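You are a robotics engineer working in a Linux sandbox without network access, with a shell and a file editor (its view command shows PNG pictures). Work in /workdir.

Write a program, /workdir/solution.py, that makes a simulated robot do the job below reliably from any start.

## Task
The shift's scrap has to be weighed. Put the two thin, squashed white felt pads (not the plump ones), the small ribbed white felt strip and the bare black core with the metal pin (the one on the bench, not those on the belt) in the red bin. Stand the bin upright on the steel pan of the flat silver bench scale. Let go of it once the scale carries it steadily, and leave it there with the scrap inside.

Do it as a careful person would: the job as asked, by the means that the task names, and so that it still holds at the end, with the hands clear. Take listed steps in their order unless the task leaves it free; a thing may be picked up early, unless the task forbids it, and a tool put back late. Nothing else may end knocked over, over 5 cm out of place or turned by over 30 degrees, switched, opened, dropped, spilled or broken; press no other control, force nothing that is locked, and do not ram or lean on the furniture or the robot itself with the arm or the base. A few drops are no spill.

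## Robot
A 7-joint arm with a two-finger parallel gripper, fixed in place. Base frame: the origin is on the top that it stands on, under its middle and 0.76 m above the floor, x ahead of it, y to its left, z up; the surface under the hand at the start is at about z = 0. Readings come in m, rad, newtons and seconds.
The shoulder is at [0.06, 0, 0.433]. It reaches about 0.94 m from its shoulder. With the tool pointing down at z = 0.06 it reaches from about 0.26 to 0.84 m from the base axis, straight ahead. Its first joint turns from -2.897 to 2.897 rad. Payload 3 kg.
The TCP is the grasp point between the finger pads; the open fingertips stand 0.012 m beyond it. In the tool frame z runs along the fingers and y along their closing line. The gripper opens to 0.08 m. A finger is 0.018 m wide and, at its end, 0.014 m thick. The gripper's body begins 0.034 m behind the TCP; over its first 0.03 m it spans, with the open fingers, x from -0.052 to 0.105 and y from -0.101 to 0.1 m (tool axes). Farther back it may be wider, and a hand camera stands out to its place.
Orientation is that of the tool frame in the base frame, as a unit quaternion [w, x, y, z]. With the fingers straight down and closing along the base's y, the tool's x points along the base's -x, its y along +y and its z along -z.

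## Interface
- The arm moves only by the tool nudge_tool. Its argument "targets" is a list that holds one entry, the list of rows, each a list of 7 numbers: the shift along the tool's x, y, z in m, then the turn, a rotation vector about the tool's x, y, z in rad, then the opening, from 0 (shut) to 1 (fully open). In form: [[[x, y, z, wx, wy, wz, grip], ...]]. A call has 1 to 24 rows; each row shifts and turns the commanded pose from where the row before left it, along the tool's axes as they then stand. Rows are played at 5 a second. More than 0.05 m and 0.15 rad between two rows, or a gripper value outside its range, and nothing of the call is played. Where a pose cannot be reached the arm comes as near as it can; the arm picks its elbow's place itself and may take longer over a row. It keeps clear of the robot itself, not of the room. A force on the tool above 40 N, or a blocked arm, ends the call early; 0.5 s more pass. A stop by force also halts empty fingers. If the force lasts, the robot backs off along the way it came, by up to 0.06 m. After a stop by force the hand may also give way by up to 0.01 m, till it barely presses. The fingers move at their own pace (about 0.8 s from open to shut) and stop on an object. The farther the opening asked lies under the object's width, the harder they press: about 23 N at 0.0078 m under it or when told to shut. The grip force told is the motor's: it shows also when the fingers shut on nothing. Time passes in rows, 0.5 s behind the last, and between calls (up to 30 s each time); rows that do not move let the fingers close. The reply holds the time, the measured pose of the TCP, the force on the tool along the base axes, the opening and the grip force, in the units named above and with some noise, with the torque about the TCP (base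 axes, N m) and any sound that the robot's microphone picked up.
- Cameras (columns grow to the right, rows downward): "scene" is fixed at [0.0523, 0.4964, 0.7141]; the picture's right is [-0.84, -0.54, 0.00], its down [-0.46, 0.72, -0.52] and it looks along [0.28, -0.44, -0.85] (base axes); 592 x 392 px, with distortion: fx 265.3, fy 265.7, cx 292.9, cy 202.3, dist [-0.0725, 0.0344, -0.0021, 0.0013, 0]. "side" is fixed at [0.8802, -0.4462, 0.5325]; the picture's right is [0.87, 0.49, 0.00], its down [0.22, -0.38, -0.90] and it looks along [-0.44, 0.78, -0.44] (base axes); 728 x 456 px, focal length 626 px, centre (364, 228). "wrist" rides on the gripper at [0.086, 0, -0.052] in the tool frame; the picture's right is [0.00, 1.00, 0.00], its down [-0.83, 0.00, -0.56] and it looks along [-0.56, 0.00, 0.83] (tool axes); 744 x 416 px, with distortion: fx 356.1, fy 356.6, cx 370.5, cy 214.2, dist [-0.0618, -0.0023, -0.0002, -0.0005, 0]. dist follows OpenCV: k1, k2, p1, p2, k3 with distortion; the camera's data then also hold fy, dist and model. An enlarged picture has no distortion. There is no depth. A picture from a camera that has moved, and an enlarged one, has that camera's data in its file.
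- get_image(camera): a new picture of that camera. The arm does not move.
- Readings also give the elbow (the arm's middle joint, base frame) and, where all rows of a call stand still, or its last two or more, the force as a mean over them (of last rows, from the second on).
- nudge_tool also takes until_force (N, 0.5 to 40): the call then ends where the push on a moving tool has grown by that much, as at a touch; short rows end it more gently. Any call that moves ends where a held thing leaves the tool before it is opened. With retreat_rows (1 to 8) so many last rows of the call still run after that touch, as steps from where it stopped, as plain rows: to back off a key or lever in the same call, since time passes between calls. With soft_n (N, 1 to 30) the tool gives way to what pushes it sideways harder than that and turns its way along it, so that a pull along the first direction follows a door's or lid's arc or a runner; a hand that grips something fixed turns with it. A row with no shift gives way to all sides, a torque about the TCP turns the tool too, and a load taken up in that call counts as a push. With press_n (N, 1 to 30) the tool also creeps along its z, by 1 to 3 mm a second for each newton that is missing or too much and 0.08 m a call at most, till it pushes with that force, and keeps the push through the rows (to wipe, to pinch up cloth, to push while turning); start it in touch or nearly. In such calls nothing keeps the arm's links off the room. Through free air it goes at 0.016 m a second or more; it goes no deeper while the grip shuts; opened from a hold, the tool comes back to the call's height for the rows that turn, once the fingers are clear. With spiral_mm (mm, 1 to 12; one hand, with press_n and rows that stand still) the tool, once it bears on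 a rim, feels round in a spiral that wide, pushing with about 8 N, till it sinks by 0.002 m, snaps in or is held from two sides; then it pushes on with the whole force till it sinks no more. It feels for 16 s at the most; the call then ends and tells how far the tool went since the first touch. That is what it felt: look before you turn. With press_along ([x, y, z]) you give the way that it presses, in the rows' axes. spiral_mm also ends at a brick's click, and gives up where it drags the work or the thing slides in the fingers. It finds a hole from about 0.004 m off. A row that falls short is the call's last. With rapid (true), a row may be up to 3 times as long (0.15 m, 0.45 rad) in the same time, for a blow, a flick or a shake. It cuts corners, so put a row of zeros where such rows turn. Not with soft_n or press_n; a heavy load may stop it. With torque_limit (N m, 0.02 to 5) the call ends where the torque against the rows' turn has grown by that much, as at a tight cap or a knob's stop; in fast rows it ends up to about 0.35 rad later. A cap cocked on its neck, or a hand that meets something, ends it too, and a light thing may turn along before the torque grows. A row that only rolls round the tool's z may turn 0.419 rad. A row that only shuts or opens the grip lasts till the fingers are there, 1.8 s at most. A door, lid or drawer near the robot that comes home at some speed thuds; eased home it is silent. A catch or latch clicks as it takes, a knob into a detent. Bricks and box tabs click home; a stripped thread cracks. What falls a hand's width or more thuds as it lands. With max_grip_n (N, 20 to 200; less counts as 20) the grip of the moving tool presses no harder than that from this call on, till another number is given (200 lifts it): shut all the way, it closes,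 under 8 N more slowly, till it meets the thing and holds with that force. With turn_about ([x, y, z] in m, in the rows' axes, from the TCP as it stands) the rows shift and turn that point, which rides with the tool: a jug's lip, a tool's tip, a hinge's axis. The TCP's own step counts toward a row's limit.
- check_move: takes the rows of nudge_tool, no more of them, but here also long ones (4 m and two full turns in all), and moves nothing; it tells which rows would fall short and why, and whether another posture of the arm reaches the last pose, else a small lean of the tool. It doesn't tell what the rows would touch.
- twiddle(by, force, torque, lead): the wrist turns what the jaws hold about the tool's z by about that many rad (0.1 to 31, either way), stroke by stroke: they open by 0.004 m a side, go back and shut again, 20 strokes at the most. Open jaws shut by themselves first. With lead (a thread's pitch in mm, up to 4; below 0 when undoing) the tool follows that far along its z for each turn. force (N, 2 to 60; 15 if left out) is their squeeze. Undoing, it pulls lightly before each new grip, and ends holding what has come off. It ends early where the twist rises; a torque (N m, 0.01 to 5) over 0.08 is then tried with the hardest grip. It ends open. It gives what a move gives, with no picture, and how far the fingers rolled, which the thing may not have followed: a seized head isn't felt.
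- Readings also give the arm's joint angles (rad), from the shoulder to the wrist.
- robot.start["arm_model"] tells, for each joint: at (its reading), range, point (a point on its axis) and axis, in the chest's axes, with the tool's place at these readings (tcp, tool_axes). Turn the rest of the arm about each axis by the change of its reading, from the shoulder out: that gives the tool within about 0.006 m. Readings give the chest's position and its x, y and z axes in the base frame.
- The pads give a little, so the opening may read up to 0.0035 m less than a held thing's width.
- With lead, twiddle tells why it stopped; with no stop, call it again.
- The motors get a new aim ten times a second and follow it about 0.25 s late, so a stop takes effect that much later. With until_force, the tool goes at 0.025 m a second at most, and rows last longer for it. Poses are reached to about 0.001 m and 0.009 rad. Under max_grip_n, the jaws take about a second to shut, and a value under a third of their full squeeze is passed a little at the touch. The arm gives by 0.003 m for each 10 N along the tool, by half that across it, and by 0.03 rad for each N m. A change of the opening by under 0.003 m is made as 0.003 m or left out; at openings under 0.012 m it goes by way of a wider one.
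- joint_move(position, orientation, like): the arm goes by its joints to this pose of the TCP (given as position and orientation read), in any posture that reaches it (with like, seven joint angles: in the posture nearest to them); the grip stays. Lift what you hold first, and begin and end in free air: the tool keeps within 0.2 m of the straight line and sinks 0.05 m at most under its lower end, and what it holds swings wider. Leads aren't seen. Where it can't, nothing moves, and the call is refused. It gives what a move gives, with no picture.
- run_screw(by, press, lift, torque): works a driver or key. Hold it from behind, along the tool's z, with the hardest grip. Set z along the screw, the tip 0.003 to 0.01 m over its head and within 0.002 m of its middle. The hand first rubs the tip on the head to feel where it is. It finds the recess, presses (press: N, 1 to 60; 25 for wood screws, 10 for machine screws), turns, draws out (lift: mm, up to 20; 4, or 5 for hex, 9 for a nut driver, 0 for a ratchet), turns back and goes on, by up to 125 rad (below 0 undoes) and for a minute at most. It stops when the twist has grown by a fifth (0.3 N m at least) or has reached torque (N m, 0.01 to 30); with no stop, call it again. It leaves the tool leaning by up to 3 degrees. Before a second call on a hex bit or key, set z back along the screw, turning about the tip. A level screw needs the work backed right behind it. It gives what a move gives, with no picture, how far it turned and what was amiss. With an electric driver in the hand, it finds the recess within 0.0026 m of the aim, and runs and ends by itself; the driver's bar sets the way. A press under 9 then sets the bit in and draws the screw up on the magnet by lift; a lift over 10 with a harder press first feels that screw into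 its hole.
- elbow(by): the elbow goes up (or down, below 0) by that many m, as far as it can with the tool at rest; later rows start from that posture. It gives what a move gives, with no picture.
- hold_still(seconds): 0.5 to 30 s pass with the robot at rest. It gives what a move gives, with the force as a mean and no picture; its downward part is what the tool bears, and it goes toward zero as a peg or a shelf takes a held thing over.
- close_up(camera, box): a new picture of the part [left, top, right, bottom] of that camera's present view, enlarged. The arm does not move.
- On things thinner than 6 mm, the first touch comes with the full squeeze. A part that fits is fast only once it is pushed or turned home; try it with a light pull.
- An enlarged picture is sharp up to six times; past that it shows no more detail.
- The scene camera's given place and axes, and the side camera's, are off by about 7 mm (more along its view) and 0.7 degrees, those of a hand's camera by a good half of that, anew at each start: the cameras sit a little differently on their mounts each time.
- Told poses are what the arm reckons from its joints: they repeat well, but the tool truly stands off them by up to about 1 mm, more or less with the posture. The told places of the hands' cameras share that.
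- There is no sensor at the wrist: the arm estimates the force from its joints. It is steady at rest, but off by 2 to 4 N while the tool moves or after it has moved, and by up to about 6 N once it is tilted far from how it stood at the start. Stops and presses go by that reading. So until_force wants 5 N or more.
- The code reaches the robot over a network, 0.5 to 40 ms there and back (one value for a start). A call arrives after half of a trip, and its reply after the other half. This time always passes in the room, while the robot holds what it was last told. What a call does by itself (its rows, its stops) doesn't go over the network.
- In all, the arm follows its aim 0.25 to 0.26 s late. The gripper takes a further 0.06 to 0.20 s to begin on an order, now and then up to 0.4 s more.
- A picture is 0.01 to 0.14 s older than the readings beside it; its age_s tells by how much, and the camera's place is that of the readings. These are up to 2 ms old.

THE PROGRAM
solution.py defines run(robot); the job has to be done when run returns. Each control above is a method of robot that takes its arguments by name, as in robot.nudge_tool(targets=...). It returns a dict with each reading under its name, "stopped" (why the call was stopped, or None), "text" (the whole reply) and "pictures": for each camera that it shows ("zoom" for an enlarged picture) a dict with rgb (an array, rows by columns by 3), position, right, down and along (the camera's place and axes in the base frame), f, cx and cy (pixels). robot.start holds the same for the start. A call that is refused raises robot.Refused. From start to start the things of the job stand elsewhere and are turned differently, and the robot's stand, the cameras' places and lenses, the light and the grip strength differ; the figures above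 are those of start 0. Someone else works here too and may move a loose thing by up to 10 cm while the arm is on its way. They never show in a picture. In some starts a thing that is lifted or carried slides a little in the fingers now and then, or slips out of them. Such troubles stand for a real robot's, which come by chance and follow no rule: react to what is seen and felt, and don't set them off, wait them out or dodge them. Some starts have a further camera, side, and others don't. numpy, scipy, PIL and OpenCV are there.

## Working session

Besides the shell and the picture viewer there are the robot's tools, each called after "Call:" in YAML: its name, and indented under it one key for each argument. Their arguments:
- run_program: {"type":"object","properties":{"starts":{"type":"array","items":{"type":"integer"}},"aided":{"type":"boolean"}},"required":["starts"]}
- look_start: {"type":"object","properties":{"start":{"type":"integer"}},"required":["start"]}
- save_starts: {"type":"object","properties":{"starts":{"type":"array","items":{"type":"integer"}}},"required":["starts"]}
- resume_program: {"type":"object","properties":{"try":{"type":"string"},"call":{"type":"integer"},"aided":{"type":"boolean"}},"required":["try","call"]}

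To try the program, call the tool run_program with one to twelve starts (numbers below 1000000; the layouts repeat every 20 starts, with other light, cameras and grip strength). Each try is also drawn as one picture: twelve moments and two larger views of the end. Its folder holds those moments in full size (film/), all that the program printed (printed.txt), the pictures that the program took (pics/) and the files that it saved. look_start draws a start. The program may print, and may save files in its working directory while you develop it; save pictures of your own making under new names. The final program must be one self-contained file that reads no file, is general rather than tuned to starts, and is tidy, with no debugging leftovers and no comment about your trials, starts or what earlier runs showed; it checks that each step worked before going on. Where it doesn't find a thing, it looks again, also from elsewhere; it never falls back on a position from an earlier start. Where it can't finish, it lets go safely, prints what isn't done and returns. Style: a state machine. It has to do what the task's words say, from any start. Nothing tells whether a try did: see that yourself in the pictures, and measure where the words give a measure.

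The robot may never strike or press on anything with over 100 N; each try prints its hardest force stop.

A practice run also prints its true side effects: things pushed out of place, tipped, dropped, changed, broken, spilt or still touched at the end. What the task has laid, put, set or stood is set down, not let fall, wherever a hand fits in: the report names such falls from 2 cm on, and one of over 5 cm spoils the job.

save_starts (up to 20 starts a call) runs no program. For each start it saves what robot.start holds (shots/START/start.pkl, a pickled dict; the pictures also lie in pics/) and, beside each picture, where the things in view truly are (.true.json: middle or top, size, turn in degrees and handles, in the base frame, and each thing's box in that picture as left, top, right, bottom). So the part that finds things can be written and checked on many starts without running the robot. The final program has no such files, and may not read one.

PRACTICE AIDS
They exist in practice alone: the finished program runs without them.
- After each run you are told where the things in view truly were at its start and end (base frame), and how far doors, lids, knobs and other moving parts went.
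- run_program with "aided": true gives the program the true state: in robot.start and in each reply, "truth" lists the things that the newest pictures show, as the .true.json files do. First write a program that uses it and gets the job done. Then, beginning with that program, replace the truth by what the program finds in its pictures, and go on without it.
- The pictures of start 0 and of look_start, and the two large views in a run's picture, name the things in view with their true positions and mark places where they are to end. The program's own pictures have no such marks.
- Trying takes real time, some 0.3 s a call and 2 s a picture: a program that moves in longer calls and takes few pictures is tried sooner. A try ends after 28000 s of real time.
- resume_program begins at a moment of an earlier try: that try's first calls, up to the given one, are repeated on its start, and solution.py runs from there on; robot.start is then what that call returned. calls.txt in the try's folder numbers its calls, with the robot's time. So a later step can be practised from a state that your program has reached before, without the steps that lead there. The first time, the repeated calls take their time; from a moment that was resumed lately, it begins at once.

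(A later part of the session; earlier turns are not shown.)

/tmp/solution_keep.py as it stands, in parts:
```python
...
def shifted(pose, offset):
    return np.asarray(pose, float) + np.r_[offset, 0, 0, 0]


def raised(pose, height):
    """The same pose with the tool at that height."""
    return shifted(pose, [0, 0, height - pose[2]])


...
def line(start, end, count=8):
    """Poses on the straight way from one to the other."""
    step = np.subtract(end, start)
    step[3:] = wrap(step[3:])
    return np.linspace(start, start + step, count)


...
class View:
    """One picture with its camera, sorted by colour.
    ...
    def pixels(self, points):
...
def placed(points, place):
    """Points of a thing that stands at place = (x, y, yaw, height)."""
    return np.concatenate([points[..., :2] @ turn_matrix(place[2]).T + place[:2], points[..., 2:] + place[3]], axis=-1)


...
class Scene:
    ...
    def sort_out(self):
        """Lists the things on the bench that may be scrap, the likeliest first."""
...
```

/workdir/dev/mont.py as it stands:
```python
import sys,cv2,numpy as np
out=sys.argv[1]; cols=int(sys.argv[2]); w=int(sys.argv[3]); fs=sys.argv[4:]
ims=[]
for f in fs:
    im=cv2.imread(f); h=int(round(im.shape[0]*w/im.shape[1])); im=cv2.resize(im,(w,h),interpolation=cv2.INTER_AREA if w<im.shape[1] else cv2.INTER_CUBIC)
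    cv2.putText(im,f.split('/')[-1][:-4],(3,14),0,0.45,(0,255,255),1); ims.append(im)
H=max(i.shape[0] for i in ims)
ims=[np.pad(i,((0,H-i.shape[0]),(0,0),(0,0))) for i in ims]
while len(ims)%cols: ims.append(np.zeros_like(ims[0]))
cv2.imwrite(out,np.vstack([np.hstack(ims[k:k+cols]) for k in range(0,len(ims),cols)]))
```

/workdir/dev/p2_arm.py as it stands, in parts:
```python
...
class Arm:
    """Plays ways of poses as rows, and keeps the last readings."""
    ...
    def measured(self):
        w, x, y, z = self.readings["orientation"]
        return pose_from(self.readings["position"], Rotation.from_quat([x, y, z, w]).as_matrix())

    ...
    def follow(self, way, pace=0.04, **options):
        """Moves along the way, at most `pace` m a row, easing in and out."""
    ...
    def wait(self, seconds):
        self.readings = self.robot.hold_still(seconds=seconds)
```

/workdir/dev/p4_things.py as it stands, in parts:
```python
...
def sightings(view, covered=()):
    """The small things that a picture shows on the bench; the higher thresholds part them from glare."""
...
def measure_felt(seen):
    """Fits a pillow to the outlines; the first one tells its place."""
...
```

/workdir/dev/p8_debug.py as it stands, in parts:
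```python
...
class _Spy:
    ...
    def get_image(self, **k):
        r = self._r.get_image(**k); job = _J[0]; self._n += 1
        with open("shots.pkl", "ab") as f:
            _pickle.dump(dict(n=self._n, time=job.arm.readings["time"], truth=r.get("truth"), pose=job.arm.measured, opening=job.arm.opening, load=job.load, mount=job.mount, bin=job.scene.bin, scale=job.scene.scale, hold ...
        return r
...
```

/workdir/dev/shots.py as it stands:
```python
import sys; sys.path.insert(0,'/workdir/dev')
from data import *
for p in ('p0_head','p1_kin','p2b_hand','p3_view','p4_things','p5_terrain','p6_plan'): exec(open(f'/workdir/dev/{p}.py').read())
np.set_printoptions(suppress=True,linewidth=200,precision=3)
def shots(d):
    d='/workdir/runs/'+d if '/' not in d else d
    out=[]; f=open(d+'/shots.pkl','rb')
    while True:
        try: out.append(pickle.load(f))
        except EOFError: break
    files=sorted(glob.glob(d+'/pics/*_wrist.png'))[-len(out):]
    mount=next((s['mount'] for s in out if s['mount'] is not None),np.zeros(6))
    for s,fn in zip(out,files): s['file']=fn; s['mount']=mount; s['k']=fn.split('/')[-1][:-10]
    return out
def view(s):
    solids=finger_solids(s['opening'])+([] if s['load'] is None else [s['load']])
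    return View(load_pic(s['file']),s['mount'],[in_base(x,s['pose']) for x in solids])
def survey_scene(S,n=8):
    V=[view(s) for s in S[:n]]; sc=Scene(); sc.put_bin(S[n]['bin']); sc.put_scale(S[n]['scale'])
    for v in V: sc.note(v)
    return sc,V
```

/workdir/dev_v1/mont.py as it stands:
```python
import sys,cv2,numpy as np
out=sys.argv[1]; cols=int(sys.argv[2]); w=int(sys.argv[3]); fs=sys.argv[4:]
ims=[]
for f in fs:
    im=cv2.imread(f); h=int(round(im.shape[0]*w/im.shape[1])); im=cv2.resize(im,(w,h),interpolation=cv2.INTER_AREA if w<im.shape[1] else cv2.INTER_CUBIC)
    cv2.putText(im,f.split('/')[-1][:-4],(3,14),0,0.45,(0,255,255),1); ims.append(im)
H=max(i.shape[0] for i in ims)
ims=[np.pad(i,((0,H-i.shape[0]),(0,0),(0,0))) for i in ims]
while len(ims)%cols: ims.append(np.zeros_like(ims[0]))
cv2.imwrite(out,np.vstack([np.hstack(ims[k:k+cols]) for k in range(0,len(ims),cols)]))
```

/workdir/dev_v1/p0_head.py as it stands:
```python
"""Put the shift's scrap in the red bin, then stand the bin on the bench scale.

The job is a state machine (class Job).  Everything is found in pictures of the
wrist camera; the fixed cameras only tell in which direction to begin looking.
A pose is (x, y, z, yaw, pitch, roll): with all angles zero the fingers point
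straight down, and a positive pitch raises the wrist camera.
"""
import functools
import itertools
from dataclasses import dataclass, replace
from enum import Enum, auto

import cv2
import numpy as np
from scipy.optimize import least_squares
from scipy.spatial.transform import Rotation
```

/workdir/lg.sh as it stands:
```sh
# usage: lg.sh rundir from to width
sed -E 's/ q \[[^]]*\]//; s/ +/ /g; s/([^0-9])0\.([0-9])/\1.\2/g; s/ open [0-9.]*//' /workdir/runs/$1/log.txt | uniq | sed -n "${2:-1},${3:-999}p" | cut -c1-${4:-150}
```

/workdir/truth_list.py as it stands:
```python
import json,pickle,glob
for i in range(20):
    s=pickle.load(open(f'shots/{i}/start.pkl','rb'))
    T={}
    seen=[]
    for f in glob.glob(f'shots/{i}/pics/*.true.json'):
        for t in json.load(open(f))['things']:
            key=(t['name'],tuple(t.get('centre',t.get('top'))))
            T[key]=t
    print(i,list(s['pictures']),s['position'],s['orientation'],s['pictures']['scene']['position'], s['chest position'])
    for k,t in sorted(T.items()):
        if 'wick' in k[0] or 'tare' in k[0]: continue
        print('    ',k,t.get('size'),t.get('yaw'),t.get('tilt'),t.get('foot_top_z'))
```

```bash
cd /workdir; ls runs | tail -30; sh lg.sh 017_start41 1 60 170 2>/dev/null || ls runs | grep 017
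```

```text
005_start31
005_start33
006_start40
007_start52
008_start52
009_start46
009_start58
009_start60
010_start46
010_start47
010_start58
010_start59
011_start58
012_start47
013_start41
013_start42
013_start43
013_start44
013_start45
013_start59
014_start41
015_start41
016_start59
017_start41
017_start48
017_start59
017_start78
018_start1
019_start21
020_start21
 .0 SURVEY at [ .386 -.405 .33 -.002 0. 0. ]
 2.0 swing True
 16.9 find_bin [.369 .102 2.639 0. ]
 16.9 find_scale [ .503 -.247 3.149 0. ]
 16.9 CHOOSE at [ .345 -.186 .44 -.579 .384 0. ]
 16.9 cand (f[.77 .08] f[ .69 -.18] c[ .68 -.02] f[ .77 -.29]) {'felt': 3, 'core': 1}
 16.9 INSPECT at [ .345 -.186 .44 -.579 .384 0. ]
 25.5 sight felt [ .769 .077 -.006] size [22.2 28. 9.6] mis .34 n3
 25.5 APPROACH at [ .734 .019 .122 1.047 -.262 0. ]
 29.1 sight felt [.77 .079 .001] size [23. 29.4 8.8] mis .34 n3
 30.4 line_up (.0002 [[.77 .079 .015 .001 0. 0. ]]) 8
 30.4 PICK at [.77 .079 .095 .001 0. 0. ]
 38.0 closed True .0190 13.7000
 38.0 STOW at [.77 .079 .015 .001 0. 0. ]
 43.7 confirm bin [ .001 0. -.002]
 45.3 line_up (.5678 [[ .345 .062 .035 8.566 .175 -.349]]) 8
 54.7 CHOOSE at [ .345 .062 .155 2.283 .175 -.349]
 54.7 cand (f[ .69 -.18] c[ .68 -.02] f[ .77 -.29]) {'felt': 2, 'core': 1}
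 54.7 INSPECT at [ .345 .062 .155 2.283 .175 -.349]
 59.1 sight felt [ .692 -.184 .747] size [30.6 24.9 11.3] mis .46 n3
 59.1 APPROACH at [ .726 -.245 .122 2.094 -.262 0. ]
 63.3 sight felt [ .691 -.185 -.807] size [31. 28.4 11.2] mis .19 n3
 64.8 line_up (.1509 [[ .691 -.185 .015 .764 0. 0. ]]) 8
 64.8 PICK at [ .691 -.185 .095 .764 0. 0. ]
 75.4 closed False .0186 .0000
 79.2 SEARCH at [ .691 -.185 .095 .764 0. 0. ]
 81.9 cand (f[ .69 -.18] f[ .77 -.29] c[ .68 -0. ]) {'felt': 2, 'core': 1}
 81.9 CHOOSE at [ .708 -.171 .277 .698 .524 0. ]
 81.9 cand (f[ .69 -.18] f[ .77 -.29] c[ .68 -0. ]) {'felt': 2, 'core': 1}
 81.9 INSPECT at [ .708 -.171 .277 .698 .524 0. ]
 86.4 sight felt [ .702 -.179 -1.091] size [11.8 28.6 29.7] mis .10 n1
 86.4 APPROACH at [ .637 -.23 .122 .698 -.262 0. ]
 90.2 sight felt [ .7 -.177 1.996] size [18.6 29.4 23.6] mis 1.14 n1
 90.2 CHOOSE at [ .702 -.179 .095 2.05 0. 0. ]
 90.2 cand (f[ .77 -.29] f[ .69 -.18] c[ .68 -0. ]) {'felt': 2, 'core': 1}
 90.2 INSPECT at [ .702 -.179 .095 2.05 0. 0. ]
 95.0 sight felt [ .766 -.29 2.182] size [27.3 28.7 11.4] mis .22 n3
 95.0 APPROACH at [ .713 -.335 .122 .698 -.262 0. ]
 99.2 sight felt [ .766 -.289 2.188] size [28.1 30. 10.2] mis .26 n3
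 100.7 line_up (.0225 [[ .766 -.289 .015 2.188 0. 0. ]]) 8
 100.7 PICK at [ .766 -.289 .095 2.188 0. 0. ]
 107.0 stop stopped in row 1: the held thing left the tool; the commanded pose is [ .001 -0. -0. ]
 108.5 closed True .0238 3.0000
 108.5 STOW at [ .766 -.289 .015 2.186 .002 -.004]
 114.2 confirm bin [-0. 0. .004]
 115.5 line_up (.7190 [[ .353 .142 .035 6.302 .175 -.349]]) 8
 124.8 CHOOSE at [ .353 .142 .155 .019 .175 -.349]
 124.8 cand (c[ .68 -0. ] f[ .69 -.18] f[ .7 -.18]) {'felt': 1, 'core': 1}
 124.8 INSPECT at [ .353 .142 .155 .019 .175 -.349]
 129.5 sight felt [ .702 -.179 2.003] size [11.4 30.4 28.7] mis .14 n1
 129.5 APPROACH at [ .626 -.208 .122 .349 -.262 0. ]
 133.5 sight felt [ .702 -.183 2.04 ] size [19. 29.3 23.2] mis 1.22 n1
 133.5 CHOOSE at [ .702 -.179 .095 -1.139 0. 0. ]
 133.5 cand (f[ .69 -.18] c[ .68 -.01]) {'felt': 1, 'core': 1}
 133.5 INSPECT at [ .702 -.179 .095 -1.139 0. 0. ]
 139.1 sight felt [ .703 -.179 1.999] size [11.5 30.2 28.8] mis .14 n1
 139.1 APPROACH at [ .627 -.207 .122 .349 -.262 0. ]
 143.1 sight felt [ .702 -.183 2.034] size [19.1 29.4 23. ] mis 1.24 n1
 143.1 CHOOSE at [ .703 -.179 .095 -1.142 0. 0. ]
 143.1 cand (c[ .68 -.01]) {'felt': 1, 'core': 1}
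```

```bash
cd /workdir; cat dev/data.py dev/pics_at.py dev/pics_of.py dev/exp.sh
```

```text
import glob,json,pickle,cv2,numpy as np,re
def load_pic(png):
    c=json.load(open(png[:-4]+'.json'))
    for k in ('position','right','down','along','dist'):
        if k in c: c[k]=np.array(c[k],float)
    c['rgb']=cv2.imread(png)[:,:,::-1].copy(); c['file']=png
    return c
def truth(start):
    T={}
    for f in glob.glob(f'/workdir/shots/{start%20}/pics/*.true.json'):
        for t in json.load(open(f))['things']:
            T[(t['name'],tuple(np.round(t.get('centre',t.get('top')),2)))]=t
    out={}
    for (n,_),t in T.items(): out.setdefault(n,[]).append(t)
    pan=out['bench scale pan'][0]; y=np.radians(pan['yaw'])
    out['scale']=np.r_[np.array(pan['top'][:2])-0.018*np.array([-np.sin(y),np.cos(y)]),y]
    b=out['reject bin'][0]; out['bin']=np.r_[b['centre'][:2],np.radians(b['yaw'])]
    return out
def runs(pattern):
    for d in sorted(glob.glob(f'/workdir/runs/{pattern}')):
        yield int(re.search(r'start(\d+)',d).group(1)),d
def wrist(d): return [load_pic(p) for p in sorted(glob.glob(d+'/pics/*_wrist.png'))]
def start_of(n): return pickle.load(open(f'/workdir/shots/{n%20}/start.pkl','rb'))
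# usage: pics_at.py rundir t0 t1 [cols width] -> /tmp/m.png
import sys,glob,subprocess
d='/workdir/runs/'+sys.argv[1]; t0,t1=map(float,sys.argv[2:4])
calls=[l.split() for l in open(d+'/calls.txt')]
times=[float(c[1]) for c in calls if len(c)>3 and c[3]=='get_image']
files=sorted(glob.glob(d+'/pics/*_wrist.png'))[1:]
if len(files)!=len(times): print('mismatch',len(files),len(times))
sel=[(t,f) for t,f in zip(times,files) if t0<=t<=t1]
print([(t,f[-13:-10]) for t,f in sel])
subprocess.run(['python','/workdir/dev/mont.py','/tmp/m.png',*(sys.argv[4:6] or ['3','500']),*[f for _,f in sel]])
# usage: pics_of.py 'runglob' STATE [offset cols width] -> /tmp/m.png : first picture taken in that state
import sys,glob,subprocess,shutil,os
out=[]
os.makedirs('/tmp/sel',exist_ok=True)
for d in sorted(sum((glob.glob('/workdir/runs/'+g) for g in sys.argv[1].split(',')),[])):
    calls=[l.split() for l in open(d+'/calls.txt')]
    times=[float(c[1]) for c in calls if len(c)>3 and c[3]=='get_image']
    files=sorted(glob.glob(d+'/pics/*_wrist.png'))[1:]
    for l in open(d+'/log.txt'):
        w=l.split()
        if len(w)>1 and w[1]==sys.argv[2]:
            t=float(w[0]); sel=[f for tt,f in zip(times,files) if tt>=t-0.01]
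            k=int(sys.argv[3]) if len(sys.argv)>3 else 0
            if len(sel)>k:
                o=f'/tmp/sel/{os.path.basename(d)[:3]}_{d.split("start")[1]}_{int(t)}.png'; shutil.copy(sel[k],o); out.append(o)
subprocess.run(['python','/workdir/dev/mont.py','/tmp/m.png',*(sys.argv[4:6] or ['3','500']),*out])
print(len(out))
# usage: exp.sh file : solution.py = library parts + experiment
cd /workdir; cat dev/p0_head.py dev/p1_kin.py dev/p2_arm.py dev/p2b_hand.py dev/p3_view.py dev/p4_things.py dev/p5_terrain.py dev/p6_plan.py dev/p7_job.py $1 > solution.py
```

```bash
cd /workdir; cat > /tmp/ax.py <<'EOF'
import sys; sys.path.insert(0,'/workdir/dev')
from shots import *
S=shots(sys.argv[1]); t=float(sys.argv[2]); xy=np.array(eval(sys.argv[3]))
sc,V=survey_scene(S); sc.sort_out()
p=min(sc.pieces,key=lambda p:np.linalg.norm(p.place[:2]-xy)); print('survey',p.place,p.size*1000,p.misfit,[round(s.distance,2) for s in p.seen])
s=min(S,key=lambda s:abs(s['time']-t)); v=view(s); print(s['k'])
f=min(sightings(v),key=lambda f:np.linalg.norm(f.xy-xy))
seen=(f,)+p.seen[:2]
import scipy.optimize as so
orig=least_squares
def spy(*a,**k):
    r=orig(*a,**k); print('  ',r.x[:3],r.x[3:6]*1000,r.x[6:]*1000,round(r.cost,2),r.nfev); return r
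import shots as sh; sh.least_squares=spy
m=measure_felt(seen); m=measure_felt(seen[:1])
img=cv2.imread(s['file']); c=v.pixels(np.r_[xy,0.006]).astype(int)
big=cv2.resize(img[c[1]-45:c[1]+45,c[0]-60:c[0]+60],None,fx=6,fy=6,interpolation=cv2.INTER_CUBIC)
cv2.imwrite('/tmp/m.png',big)
EOF
python /tmp/ax.py 017_start41 59.1 '[.691,-.185]'; python truth_list.py 2>/dev/null | head -12
```

```text
survey [ 0.691 -0.184  2.324  0.   ] [28.56  26.557 10.964] 0.3266638660482987 [np.float64(0.61), np.float64(0.61), np.float64(0.74)]
049
   [ 0.692 -0.185 -0.785] [29.177 27.492 12.192] [-1.     0.539 -1.451  0.46 ] 10.31 16
   [ 0.692 -0.184  0.747] [30.594 24.909 11.321] [-0.618 -0.061 -1.179 -0.079] 8.75 7
   [ 0.692 -0.185  2.357] [29.177 27.492 12.192] [-1.     0.539 -1.451  0.46 ] 10.31 15
   [ 0.692 -0.185  2.357] [29.177 27.492 12.192] [-1.     0.539 -1.451  0.46 ] 10.31 7
   [ 0.692 -0.184 -0.809] [30.319 28.458 11.84 ] [] 2.07 12
   [ 0.691 -0.182  0.733] [31.403 28.409  8.726] [] 2.65 8
   [ 0.692 -0.184  2.33 ] [30.333 28.498 11.807] [] 2.07 12
   [ 0.692 -0.184  2.33 ] [30.333 28.498 11.807] [] 2.07 6
0 ['scene', 'wrist', 'side'] [0.4294, 0.2255, 0.3743] [0.0, 0.0, 1.0, 0.0] [0.0523 0.4964 0.7141] [-0.0002, -0.0, 0.4329]
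     ('bench scale', (0.601, 0.177, 0.009)) [0.17, 0.22, 0.018] -135.0 0 [0.0, 0.018]
     ('bench scale pan', (0.614, 0.164, 0.018)) [0.146, 0.14] -135.0 None None
     ('core with a torn wire', (0.552, 0.481, 0.009)) [0.032, 0.018, 0.081] -135.0 86 [-0.003, 0.021]
     ('crushed pad', (0.689, 0.359, 0.006)) [0.031, 0.012, 0.029] -2.0 90 [0.0, 0.012]
     ('crushed pad', (0.816, 0.338, 0.006)) [0.028, 0.012, 0.03] -10.0 90 [0.0, 0.012]
     ('reject bin', (0.322, 0.265, 0.043)) [0.153, 0.203, 0.085] -153.0 0 [0.0, 0.085]
     ('ribbed felt strip', (0.558, 0.601, 0.005)) [0.021, 0.009, 0.03] -135.0 90 [0.0, 0.009]
1 ['scene', 'wrist', 'side'] [0.4219, -0.2597, 0.3249] [0.0, 0.0, 1.0, 0.0] [ 0.0543 -0.6455  0.5558] [0.0, 0.0, 0.4332]
     ('bench scale', (0.5, -0.25, 0.009)) [0.17, 0.22, 0.018] 180.0 0 [0.0, 0.018]
     ('bench scale pan', (0.5, -0.268, 0.018)) [0.146, 0.14] 180.0 None None
     ('core with a torn wire', (0.68, -0.001, 0.009)) [0.032, 0.018, 0.081] 180.0 86 [-0.003, 0.021]
```

View /tmp/m.png

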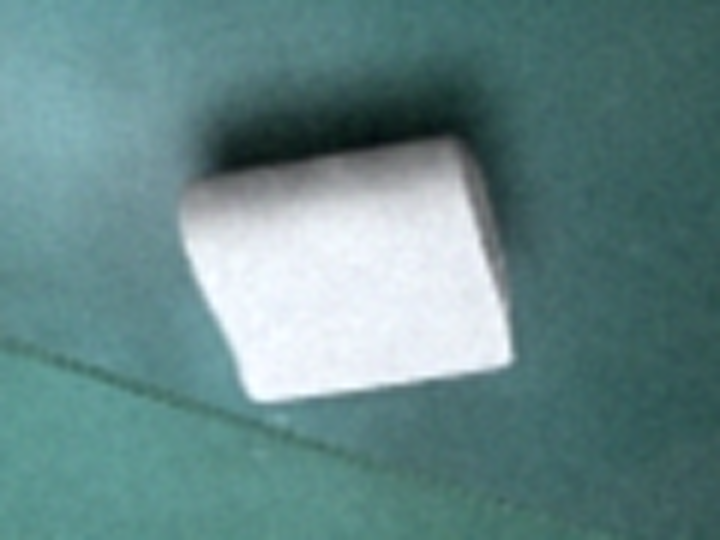

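```bash
cd /workdir; for r in 017_start41 017_start48 017_start59 017_start78; do sh lg.sh $r | grep -E -A3 "SET_BIN_DOWN" | tail -5; done; python dev/pics_of.py '017*' SET_BIN_DOWN 0 2 744
```

```text
 252.1 SET_BIN_DOWN at [ .499 -.34 .119 0. 0. 0. ]
 255.3 stop stopped in row 14: the force on the tool changed by as much as was ask [ .001 -.001 .012]
 255.3 lowered True -.0003 (-.2000 -2.6000 -2.4000)
 264.6 steady (-1.5000 -.8000 -1.6000)
 385.4 SET_BIN_DOWN at [.663 .114 .119 .782 0. 0. ]
 388.7 stop stopped in row 14: the force on the tool changed by as much as was ask [-.001 .001 .012]
 388.7 lowered True .0004 (-.2000 .2000 -.6000)
 391.7 steady (-.1000 .1000 -1.4000)
 275.0 SET_BIN_DOWN at [ .114 -.663 .119 -.784 0. 0. ]
 278.3 stop stopped in row 14: the force on the tool changed by as much as was ask [-.001 -0. .012]
 278.3 lowered True .0002 (-1.7000 -.1000 -2.9000)
 281.3 steady (-1.6000 -.1000 -2.9000)
 289.4 SET_BIN_DOWN at [ .114 -.664 .119 -.787 0. 0. ]
 292.7 stop stopped in row 14: the force on the tool changed by as much as was ask [-0. -.001 .011]
 292.7 lowered True -.0005 (-1.5000 2.2000 1.8000)
 301.8 steady (-1.5000 1.1000 -2.0000)
4
```

View /tmp/m.png

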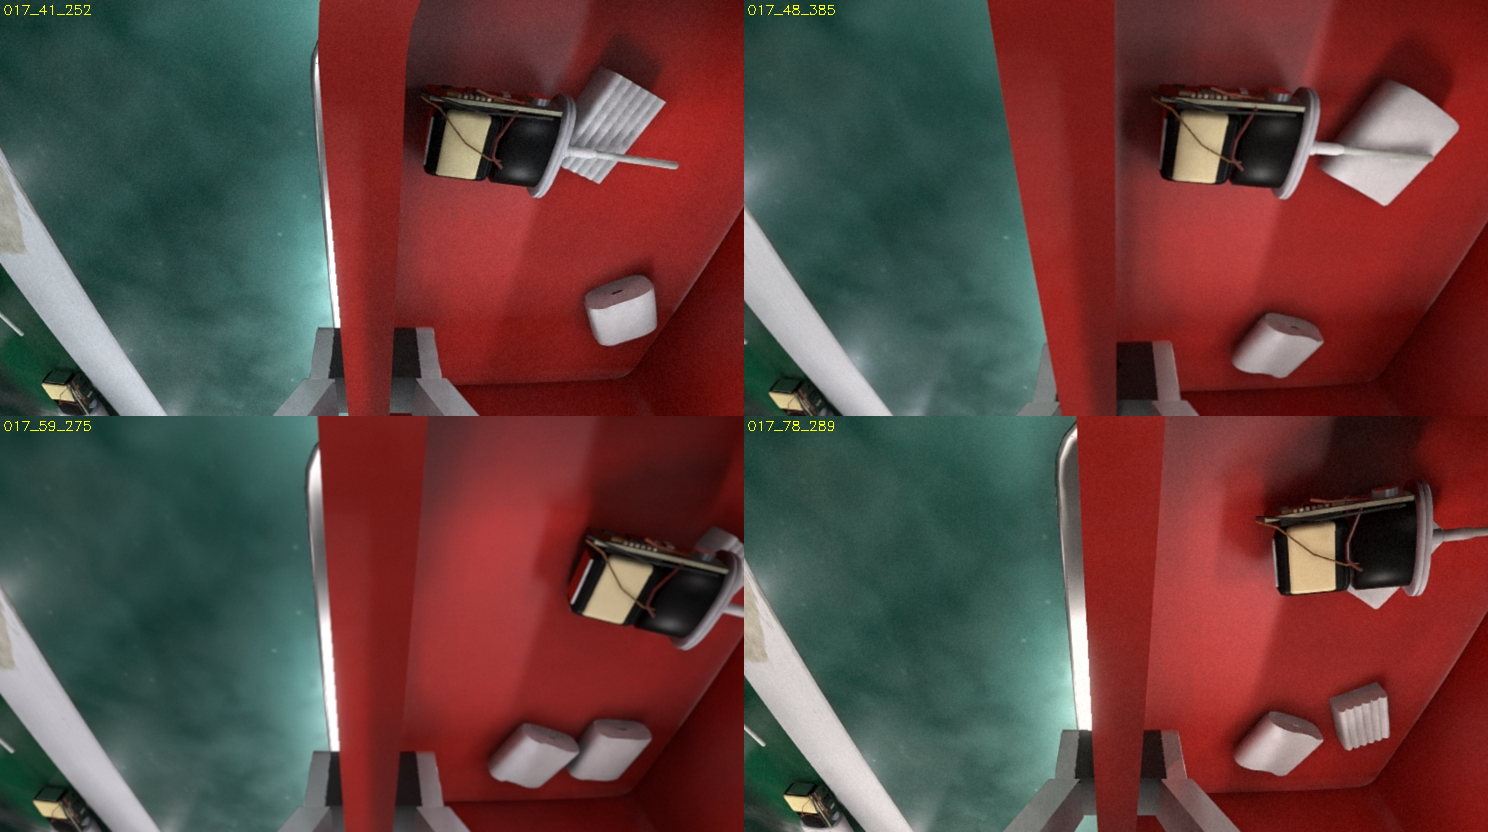

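```bash
cd /workdir; awk '$2>268 && $2<284' runs/017_start59/calls.txt | cut -c1-150; awk '$2>246 && $2<268' runs/017_start41/calls.txt | cut -c1-150; ls runs/017_start59 runs/017_start59/film; ls runs/017_start59/pics | head -8;  ls runs/017_start41/pics | head -8
```

```text
175 269.3 s nudge_tool
176 272.8 s nudge_tool
177 272.8 s get_image
178 275.0 s nudge_tool
179 278.3 s nudge_tool
180 279.8 s hold_still
181 281.3 s hold_still
182 281.3 s get_image
183 282.5 s nudge_tool
168 249.8 s nudge_tool
169 249.9 s get_image
170 252.1 s nudge_tool
171 255.3 s nudge_tool
172 256.9 s hold_still
173 258.4 s hold_still
174 259.9 s hold_still
175 261.5 s hold_still
176 263.0 s hold_still
177 264.6 s hold_still
178 264.6 s get_image
179 265.8 s nudge_tool
180 267.3 s nudge_tool
runs/017_start59:
calls.txt
film
film.png
log.txt
pics
printed.txt
shots.pkl
solution.py

runs/017_start59/film:
00_0s.png
01_18s.png
02_36s.png
03_53s.png
04_74s.png
05_94s.png
06_121s.png
07_145s.png
08_175s.png
09_213s.png
10_255s.png
11_288s.png
000_scene.json
000_scene.png
000_side.json
000_side.png
000_wrist.json
000_wrist.png
002_wrist.json
002_wrist.png
000_scene.json
000_scene.png
000_side.json
000_side.png
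000_wrist.json
000_wrist.png
002_wrist.json
002_wrist.png
```

```bash
cd /workdir; cat > /tmp/e1.py <<'EOF'

def run(robot):
    arm = Arm(robot); arm.grip = 0.0
    scale = np.array([0,0,0,0.])
    tr = [t for t in robot.get_image(camera="scene")["truth"] + robot.get_image(camera="side")["truth"] if t["name"] == "bench scale"][0]
    scale = np.r_[tr["centre"][:2], np.radians(tr["yaw"]), 0]
    spot = placed(np.array([-0.01, -0.088, 0.018]), scale)
    cams = {c: View(robot.get_image(camera=c)["pictures"][c]) for c in ("scene", "side")}
    n = [0]
    def snap(tag):
        arm.wait(1.0); f = arm.readings["ft_force"]
        tiles = []
        for c, v in cams.items():
            x, y = v.pixels(spot); r = 28 if c == "scene" else 55
            try:
                z = robot.close_up(camera=c, box=[int(x - r), int(y - r*.7), int(x + r), int(y + r*.7)])["pictures"]["zoom"]["rgb"]
                tiles.append(cv2.resize(z[:, :, ::-1], (300, 210)))
            except robot.Refused as e: print(c, e)
        im = np.hstack(tiles); cv2.putText(im, tag, (5, 15), 0, 0.6, (0, 255, 255), 2)
        cv2.imwrite(f"d_{n[0]:02d}.png", im); n[0] += 1
        print(tag, round(arm.measured[2], 4), round(arm.pose[2], 4), f, arm.readings["ft_torque"])
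    z0 = arm.pose[2] - 0.042
    arm.wait(1.0); print("hover", arm.readings["ft_force"])
    arm.follow(line(arm.pose, raised(arm.pose, z0 + 0.01)), pace=0.004, until_force=6.0)
    arm.wait(1.0); print("near", arm.readings["ft_force"])
    arm.follow(line(arm.pose, raised(arm.pose, z0 + 0.009)), pace=0.004)
    arm.wait(1.0); print("near2", arm.readings["ft_force"])
    arm.follow(line(arm.pose, raised(arm.pose, z0 - 0.012)), pace=0.004, until_force=6.0)
    print(arm.readings["text"][:400])
    snap("touch")
    for k in range(5):
        arm.follow([shifted(arm.pose, [0, 0, -0.0005])]); snap(f"down{k}")
EOF
sh dev/exp.sh /tmp/e1.py
```

```text
(no output)
```

Call:
resume_program:
  try: "017_start59"
  call: 178
  aided: true

```text
start 59: the program ran to its end; ended at 298 s after 33 calls; force stops 0; side effects: reject bin is still touched; picture: runs/021_start59/film.png
truly, at the start (base frame, m): crushed pad middle [0.337, -0.816, 0.006], turned -100.0 degrees; reject bin middle [0.204, -0.233, 0.043], turned -3.0 degrees; crushed pad middle [0.359, -0.689, 0.006], turned -92.0 degrees; ribbed felt strip middle [0.601, -0.559, 0.005], turned 135.0 degrees; core with a torn wire middle [0.481, -0.552, 0.009], turned 135.0 degrees; bench scale pan top [0.164, -0.614, 0.018], turned 135.0 degrees
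truly, at the end (base frame, m): crushed pad middle [0.224, -0.62, 0.027], turned 39.0 degrees; reject bin middle [0.165, -0.611, 0.061], turned -135.0 degrees; crushed pad middle [0.202, -0.647, 0.027], turned 24.0 degrees; ribbed felt strip middle [0.164, -0.558, 0.026], turned 17.0 degrees; core with a torn wire middle [0.157, -0.565, 0.039], turned 131.0 degrees; bench scale pan top [0.164, -0.614, 0.018], turned 135.0 degrees; bench scale middle [0.177, -0.601, 0.009], turned 135.0 degrees; bench scale tare button middle [0.199, -0.501, 0.019], slid to -0.0 (shut 0.0, open 0.002); wick sleeve middle [-0.038, -0.524, 0.005], turned 139.0 degrees; wick sleeve middle [-0.043, -0.519, 0.005], turned 140.0 degrees; wick sleeve middle [-0.024, -0.498, 0.009], turned -149.0 degrees; wick sleeve middle [-0.014, -0.487, 0.009], turned -147.0 degrees; wick sleeve middle [-0.018, -0.49, 0.009], turned -145.0 degrees; wick sleeve middle [-0.033, -0.502, 0.009], turned 177.0 degrees; wick sleeve middle [-0.022, -0.492, 0.009], turned -149.0 degrees; wick sleeve middle [-0.047, -0.515, 0.005], turned 140.0 degrees
truly, parts that move: bench scale tare button slides from 0 (shut) to 2 (open) mm: -0 at the start, -0 to -0 on the way, -0 at the end; tester power switch turns from 0 (shut) to 90 (open) degrees: 90 at the start, 90 to 90 on the way, 90 at the end; test key slides from 0 (shut) to 5 (open) mm: -0 at the start, -0 to -0 on the way, -0 at the end; call lamp switch turns from 0 (shut) to 90 (open) degrees: 0 at the start, 0 to 0 on the way, 0 at the end; emergency stop slides from 0 (shut) to 9 (open) mm: -0 at the start, -0 to -0 on the way, -0 at the end
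hover [0.4, -1.2, -3.2]
near [-0.7, -0.8, -2.1]
near2 [-0.6, -0.3, -0.9]
time: 284.8
position: [0.1134, -0.6637, 0.0771]
orientation: [0.001, 0.383, 0.924, 0.001]
ft_force: [-1.7, 0.5, -2.8]
ft_torque: [-0.16, -0.2, 0.17]
opening: 0.004
grasp_force: 24.0
joint angles: [-1.225, 0.944, -0.284, 1.642, 0.408, 0.616, -0.948]
elbow: [0.1411, -0.2921, 0.5541]
joints allow a turn about the tool's z of: [3.316, -3.316]
chest position: [0.0002, 0.0002, 0.433]
chest axes: [[1.0, 
touch 0.0773 0.0771 [-0.6, -0.3, -2.4] [-0.13, 0.12, 0.11]
down0 0.077 0.0766 [-0.2, 0.2, -0.2] [-0.4, 0.11, 0.09]
down1 0.077 0.0761 [-1.0, 0.3, -0.6] [-0.47, -0.27, 0.01]
down2 0.077 0.0756 [0.1, 1.2, 5.3] [0.1, 0.19, -0.09]
down3 0.077 0.0751 [0.0, 2.0, 4.3] [0.12, 0.11, -0.16]
down4 0.077 0.0746 [-0.8, 1.8, 3.3] [-0.39, -0.25, 0.1]
```

```bash
cd /workdir; python dev/mont.py /tmp/m.png 2 600 runs/021_start59/d_0*.png
```

```text
(no output)
```

View /tmp/m.png

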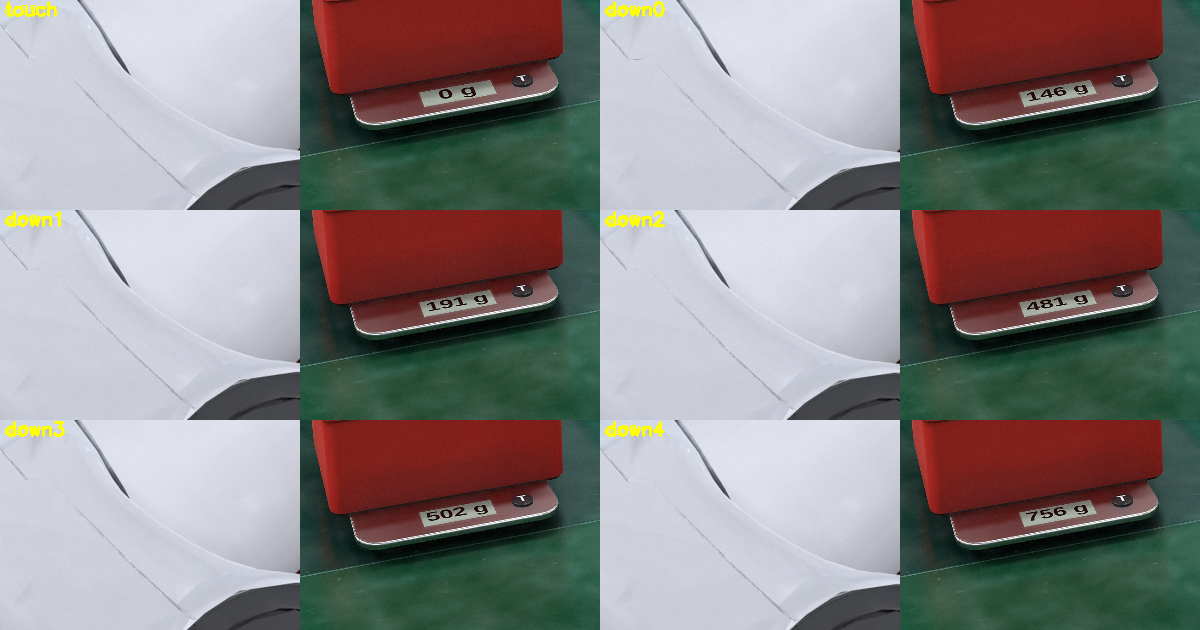

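```bash
cd /workdir; cut -c1-140 runs/020_start21/printed.txt | head -50
```

```text
(no output)
```

```bash
cd /workdir; ls runs/020_start21 runs/019_start21 | grep -v png; cut -c1-150 runs/020_start21/log.txt | grep -v "^ *[0-9.]* *\(sight\|line_up\|cand\)" | head -60
```

```text
runs/019_start21:
calls.txt
exp.txt
film
pics
printed.txt
solution.py

runs/020_start21:
calls.txt
exp.txt
film
pics
printed.txt
solution.pycut: runs/020_start21/log.txt: No such file or directory
```

```bash
cd /workdir; cut -c1-150 runs/020_start21/exp.txt | head -44
```

```text
 cru  s0 k12 p0 a0 u4  (25.5, 3.7) (25.2, 2.9) HELD -0 k0
 cru  s0 k12 p0 a0 u7  (23.7, 3.6) (23.7, 3.2) HELD 1 k0
 cru  s0 k12 p0 a0 u40  (16.4, 27.0) (16.4, 26.8) HELD 1 k0
 cru  s0 k24 p0 a0 u4  (25.2, 1.9) (25.0, 2.1) HELD 1 k0
 cru  s0 k24 p0 a0 u7  (23.4, 3.1) (23.4, 3.5) HELD 1 k0
 cru  s0 k24 p0 a0 u40  (0.0, 21.4) (0.0, 20.8) LOST [-0.033 -0.023  0.   ]
   home cru  s0 k0 p0 a0 u5  (25.0, 2.5) (24.7, 2.7) HELD -0 k0
 cru  s0 k12 p20 a0 u4  (25.7, 3.8) (25.2, 2.3) HELD -1 k0
 cru  s0 k12 p20 a0 u7  (23.4, 2.8) (23.4, 3.6) HELD -1 k0
 cru  s0 k12 p20 a0 u40  (16.4, 26.9) (16.4, 27.2) HELD 1 k-2
 cru  s0 k24 p20 a0 u4  (25.2, 3.0) (25.2, 2.3) HELD -0 k0
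 cru  s0 k24 p20 a0 u7  (23.4, 3.8) (23.4, 3.4) HELD -0 k0
 cru  s0 k24 p20 a0 u40  (16.1, 27.0) (16.1, 27.0) HELD -1 k0
 cru  s0 k-12 p0 a0 u4  (26.3, 4.4) (26.0, 3.5) HELD -0 k0
 cru  s0 k-12 p0 a0 u7  (23.7, 3.1) (23.7, 3.6) HELD -0 k0
 cru  s0 k-12 p0 a0 u40  (16.1, 27.1) (16.1, 27.2) HELD -0 k0
 cru  s0 k-24 p0 a0 u4 stop (22.9, 4.4) (22.9, 3.9) HELD 2 k0
 cru  s0 k-24 p0 a0 u7  (23.1, 3.8) (23.1, 3.7) HELD 4 k0
 cru  s0 k-24 p0 a0 u40  (16.1, 26.9) (16.1, 26.3) HELD 1 k0
 rib  s0 k12 p0 a0 u4  (25.5, 2.1) (25.5, 2.8) HELD 3 k-2
 rib  s0 k12 p0 a0 u7 stop (23.7, 4.7) (23.7, 4.1) HELD -4 k8
 rib  s0 k12 p0 a0 u40  (0.0, 20.6) (0.0, 21.3) LOST [-0.088  0.     0.   ]
   home rib  s0 k0 p0 a0 u5  (25.2, 2.6) (25.2, 2.3) HELD -1 k3
 rib  s1 k12 p0 a0 u4  (17.9, 1.2) (17.9, 1.7) HELD -1 k0
 rib  s1 k12 p0 a0 u7  (16.4, 3.5) (16.1, 3.6) HELD -4 k0
 rib  s1 k12 p0 a0 u40  (10.9, 27.3) (10.9, 26.9) HELD 4 k0
 rib  s0 k24 p0 a0 u4  (25.2, 2.2) (25.2, 2.4) HELD -1 k-1
 rib  s0 k24 p0 a0 u7  (23.7, 4.0) (23.7, 3.9) HELD -1 k-2
 rib  s0 k24 p0 a0 u40  (15.6, 27.2) (15.6, 27.3) HELD -1 k-1
 rib  s1 k24 p0 a0 u4  (17.7, 2.6) (17.7, 2.6) HELD 0 k0
 rib  s1 k24 p0 a0 u7  (16.4, 3.8) (16.4, 3.4) HELD -1 k1
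 rib  s1 k24 p0 a0 u40  (11.2, 27.3) (0.0, 21.0) LOST [ 0.056 -0.017  0.   ]
   home rib  s0 k0 p0 a0 u5 stop (25.0, 2.8) (25.0, 2.0) HELD -1 k0
 rib  s0 k12 p20 a0 u4 stop (25.2, 2.6) (25.2, 2.3) HELD 1 k0
 rib  s0 k12 p20 a0 u7  (23.7, 3.2) (23.7, 3.2) HELD -0 k0
 rib  s0 k12 p20 a0 u40 stop (0.0, 19.6) (0.0, 19.2) LOST [0.053 0.066 0.   ]
   home rib  s0 k0 p0 a0 u5  (24.7, 2.5) (24.7, 2.7) HELD 1 k0
 rib  s1 k12 p20 a0 u4  (18.2, 1.6) (18.2, 1.8) HELD 1 k-0
 rib  s1 k12 p20 a0 u7 stop (16.1, 3.3) (16.1, 3.9) HELD -1 k0
 rib  s1 k12 p20 a0 u40  (10.7, 26.8) (10.7, 27.0) HELD -2 k0
 rib  s0 k24 p20 a0 u4  (25.2, 2.0) (25.2, 2.6) HELD -0 k-0
 rib  s0 k24 p20 a0 u7  (23.7, 4.3) (23.7, 3.8) HELD -0 k8
 rib  s0 k24 p20 a0 u40 stop (0.0, 20.9) (0.0, 21.2) LOST [ 0.083  0.22  -0.76 ]
   home rib  s0 k0 p0 a0 u5  (23.9, 0.0) (23.9, 0.2) LOST [0. 0. 0.]
```

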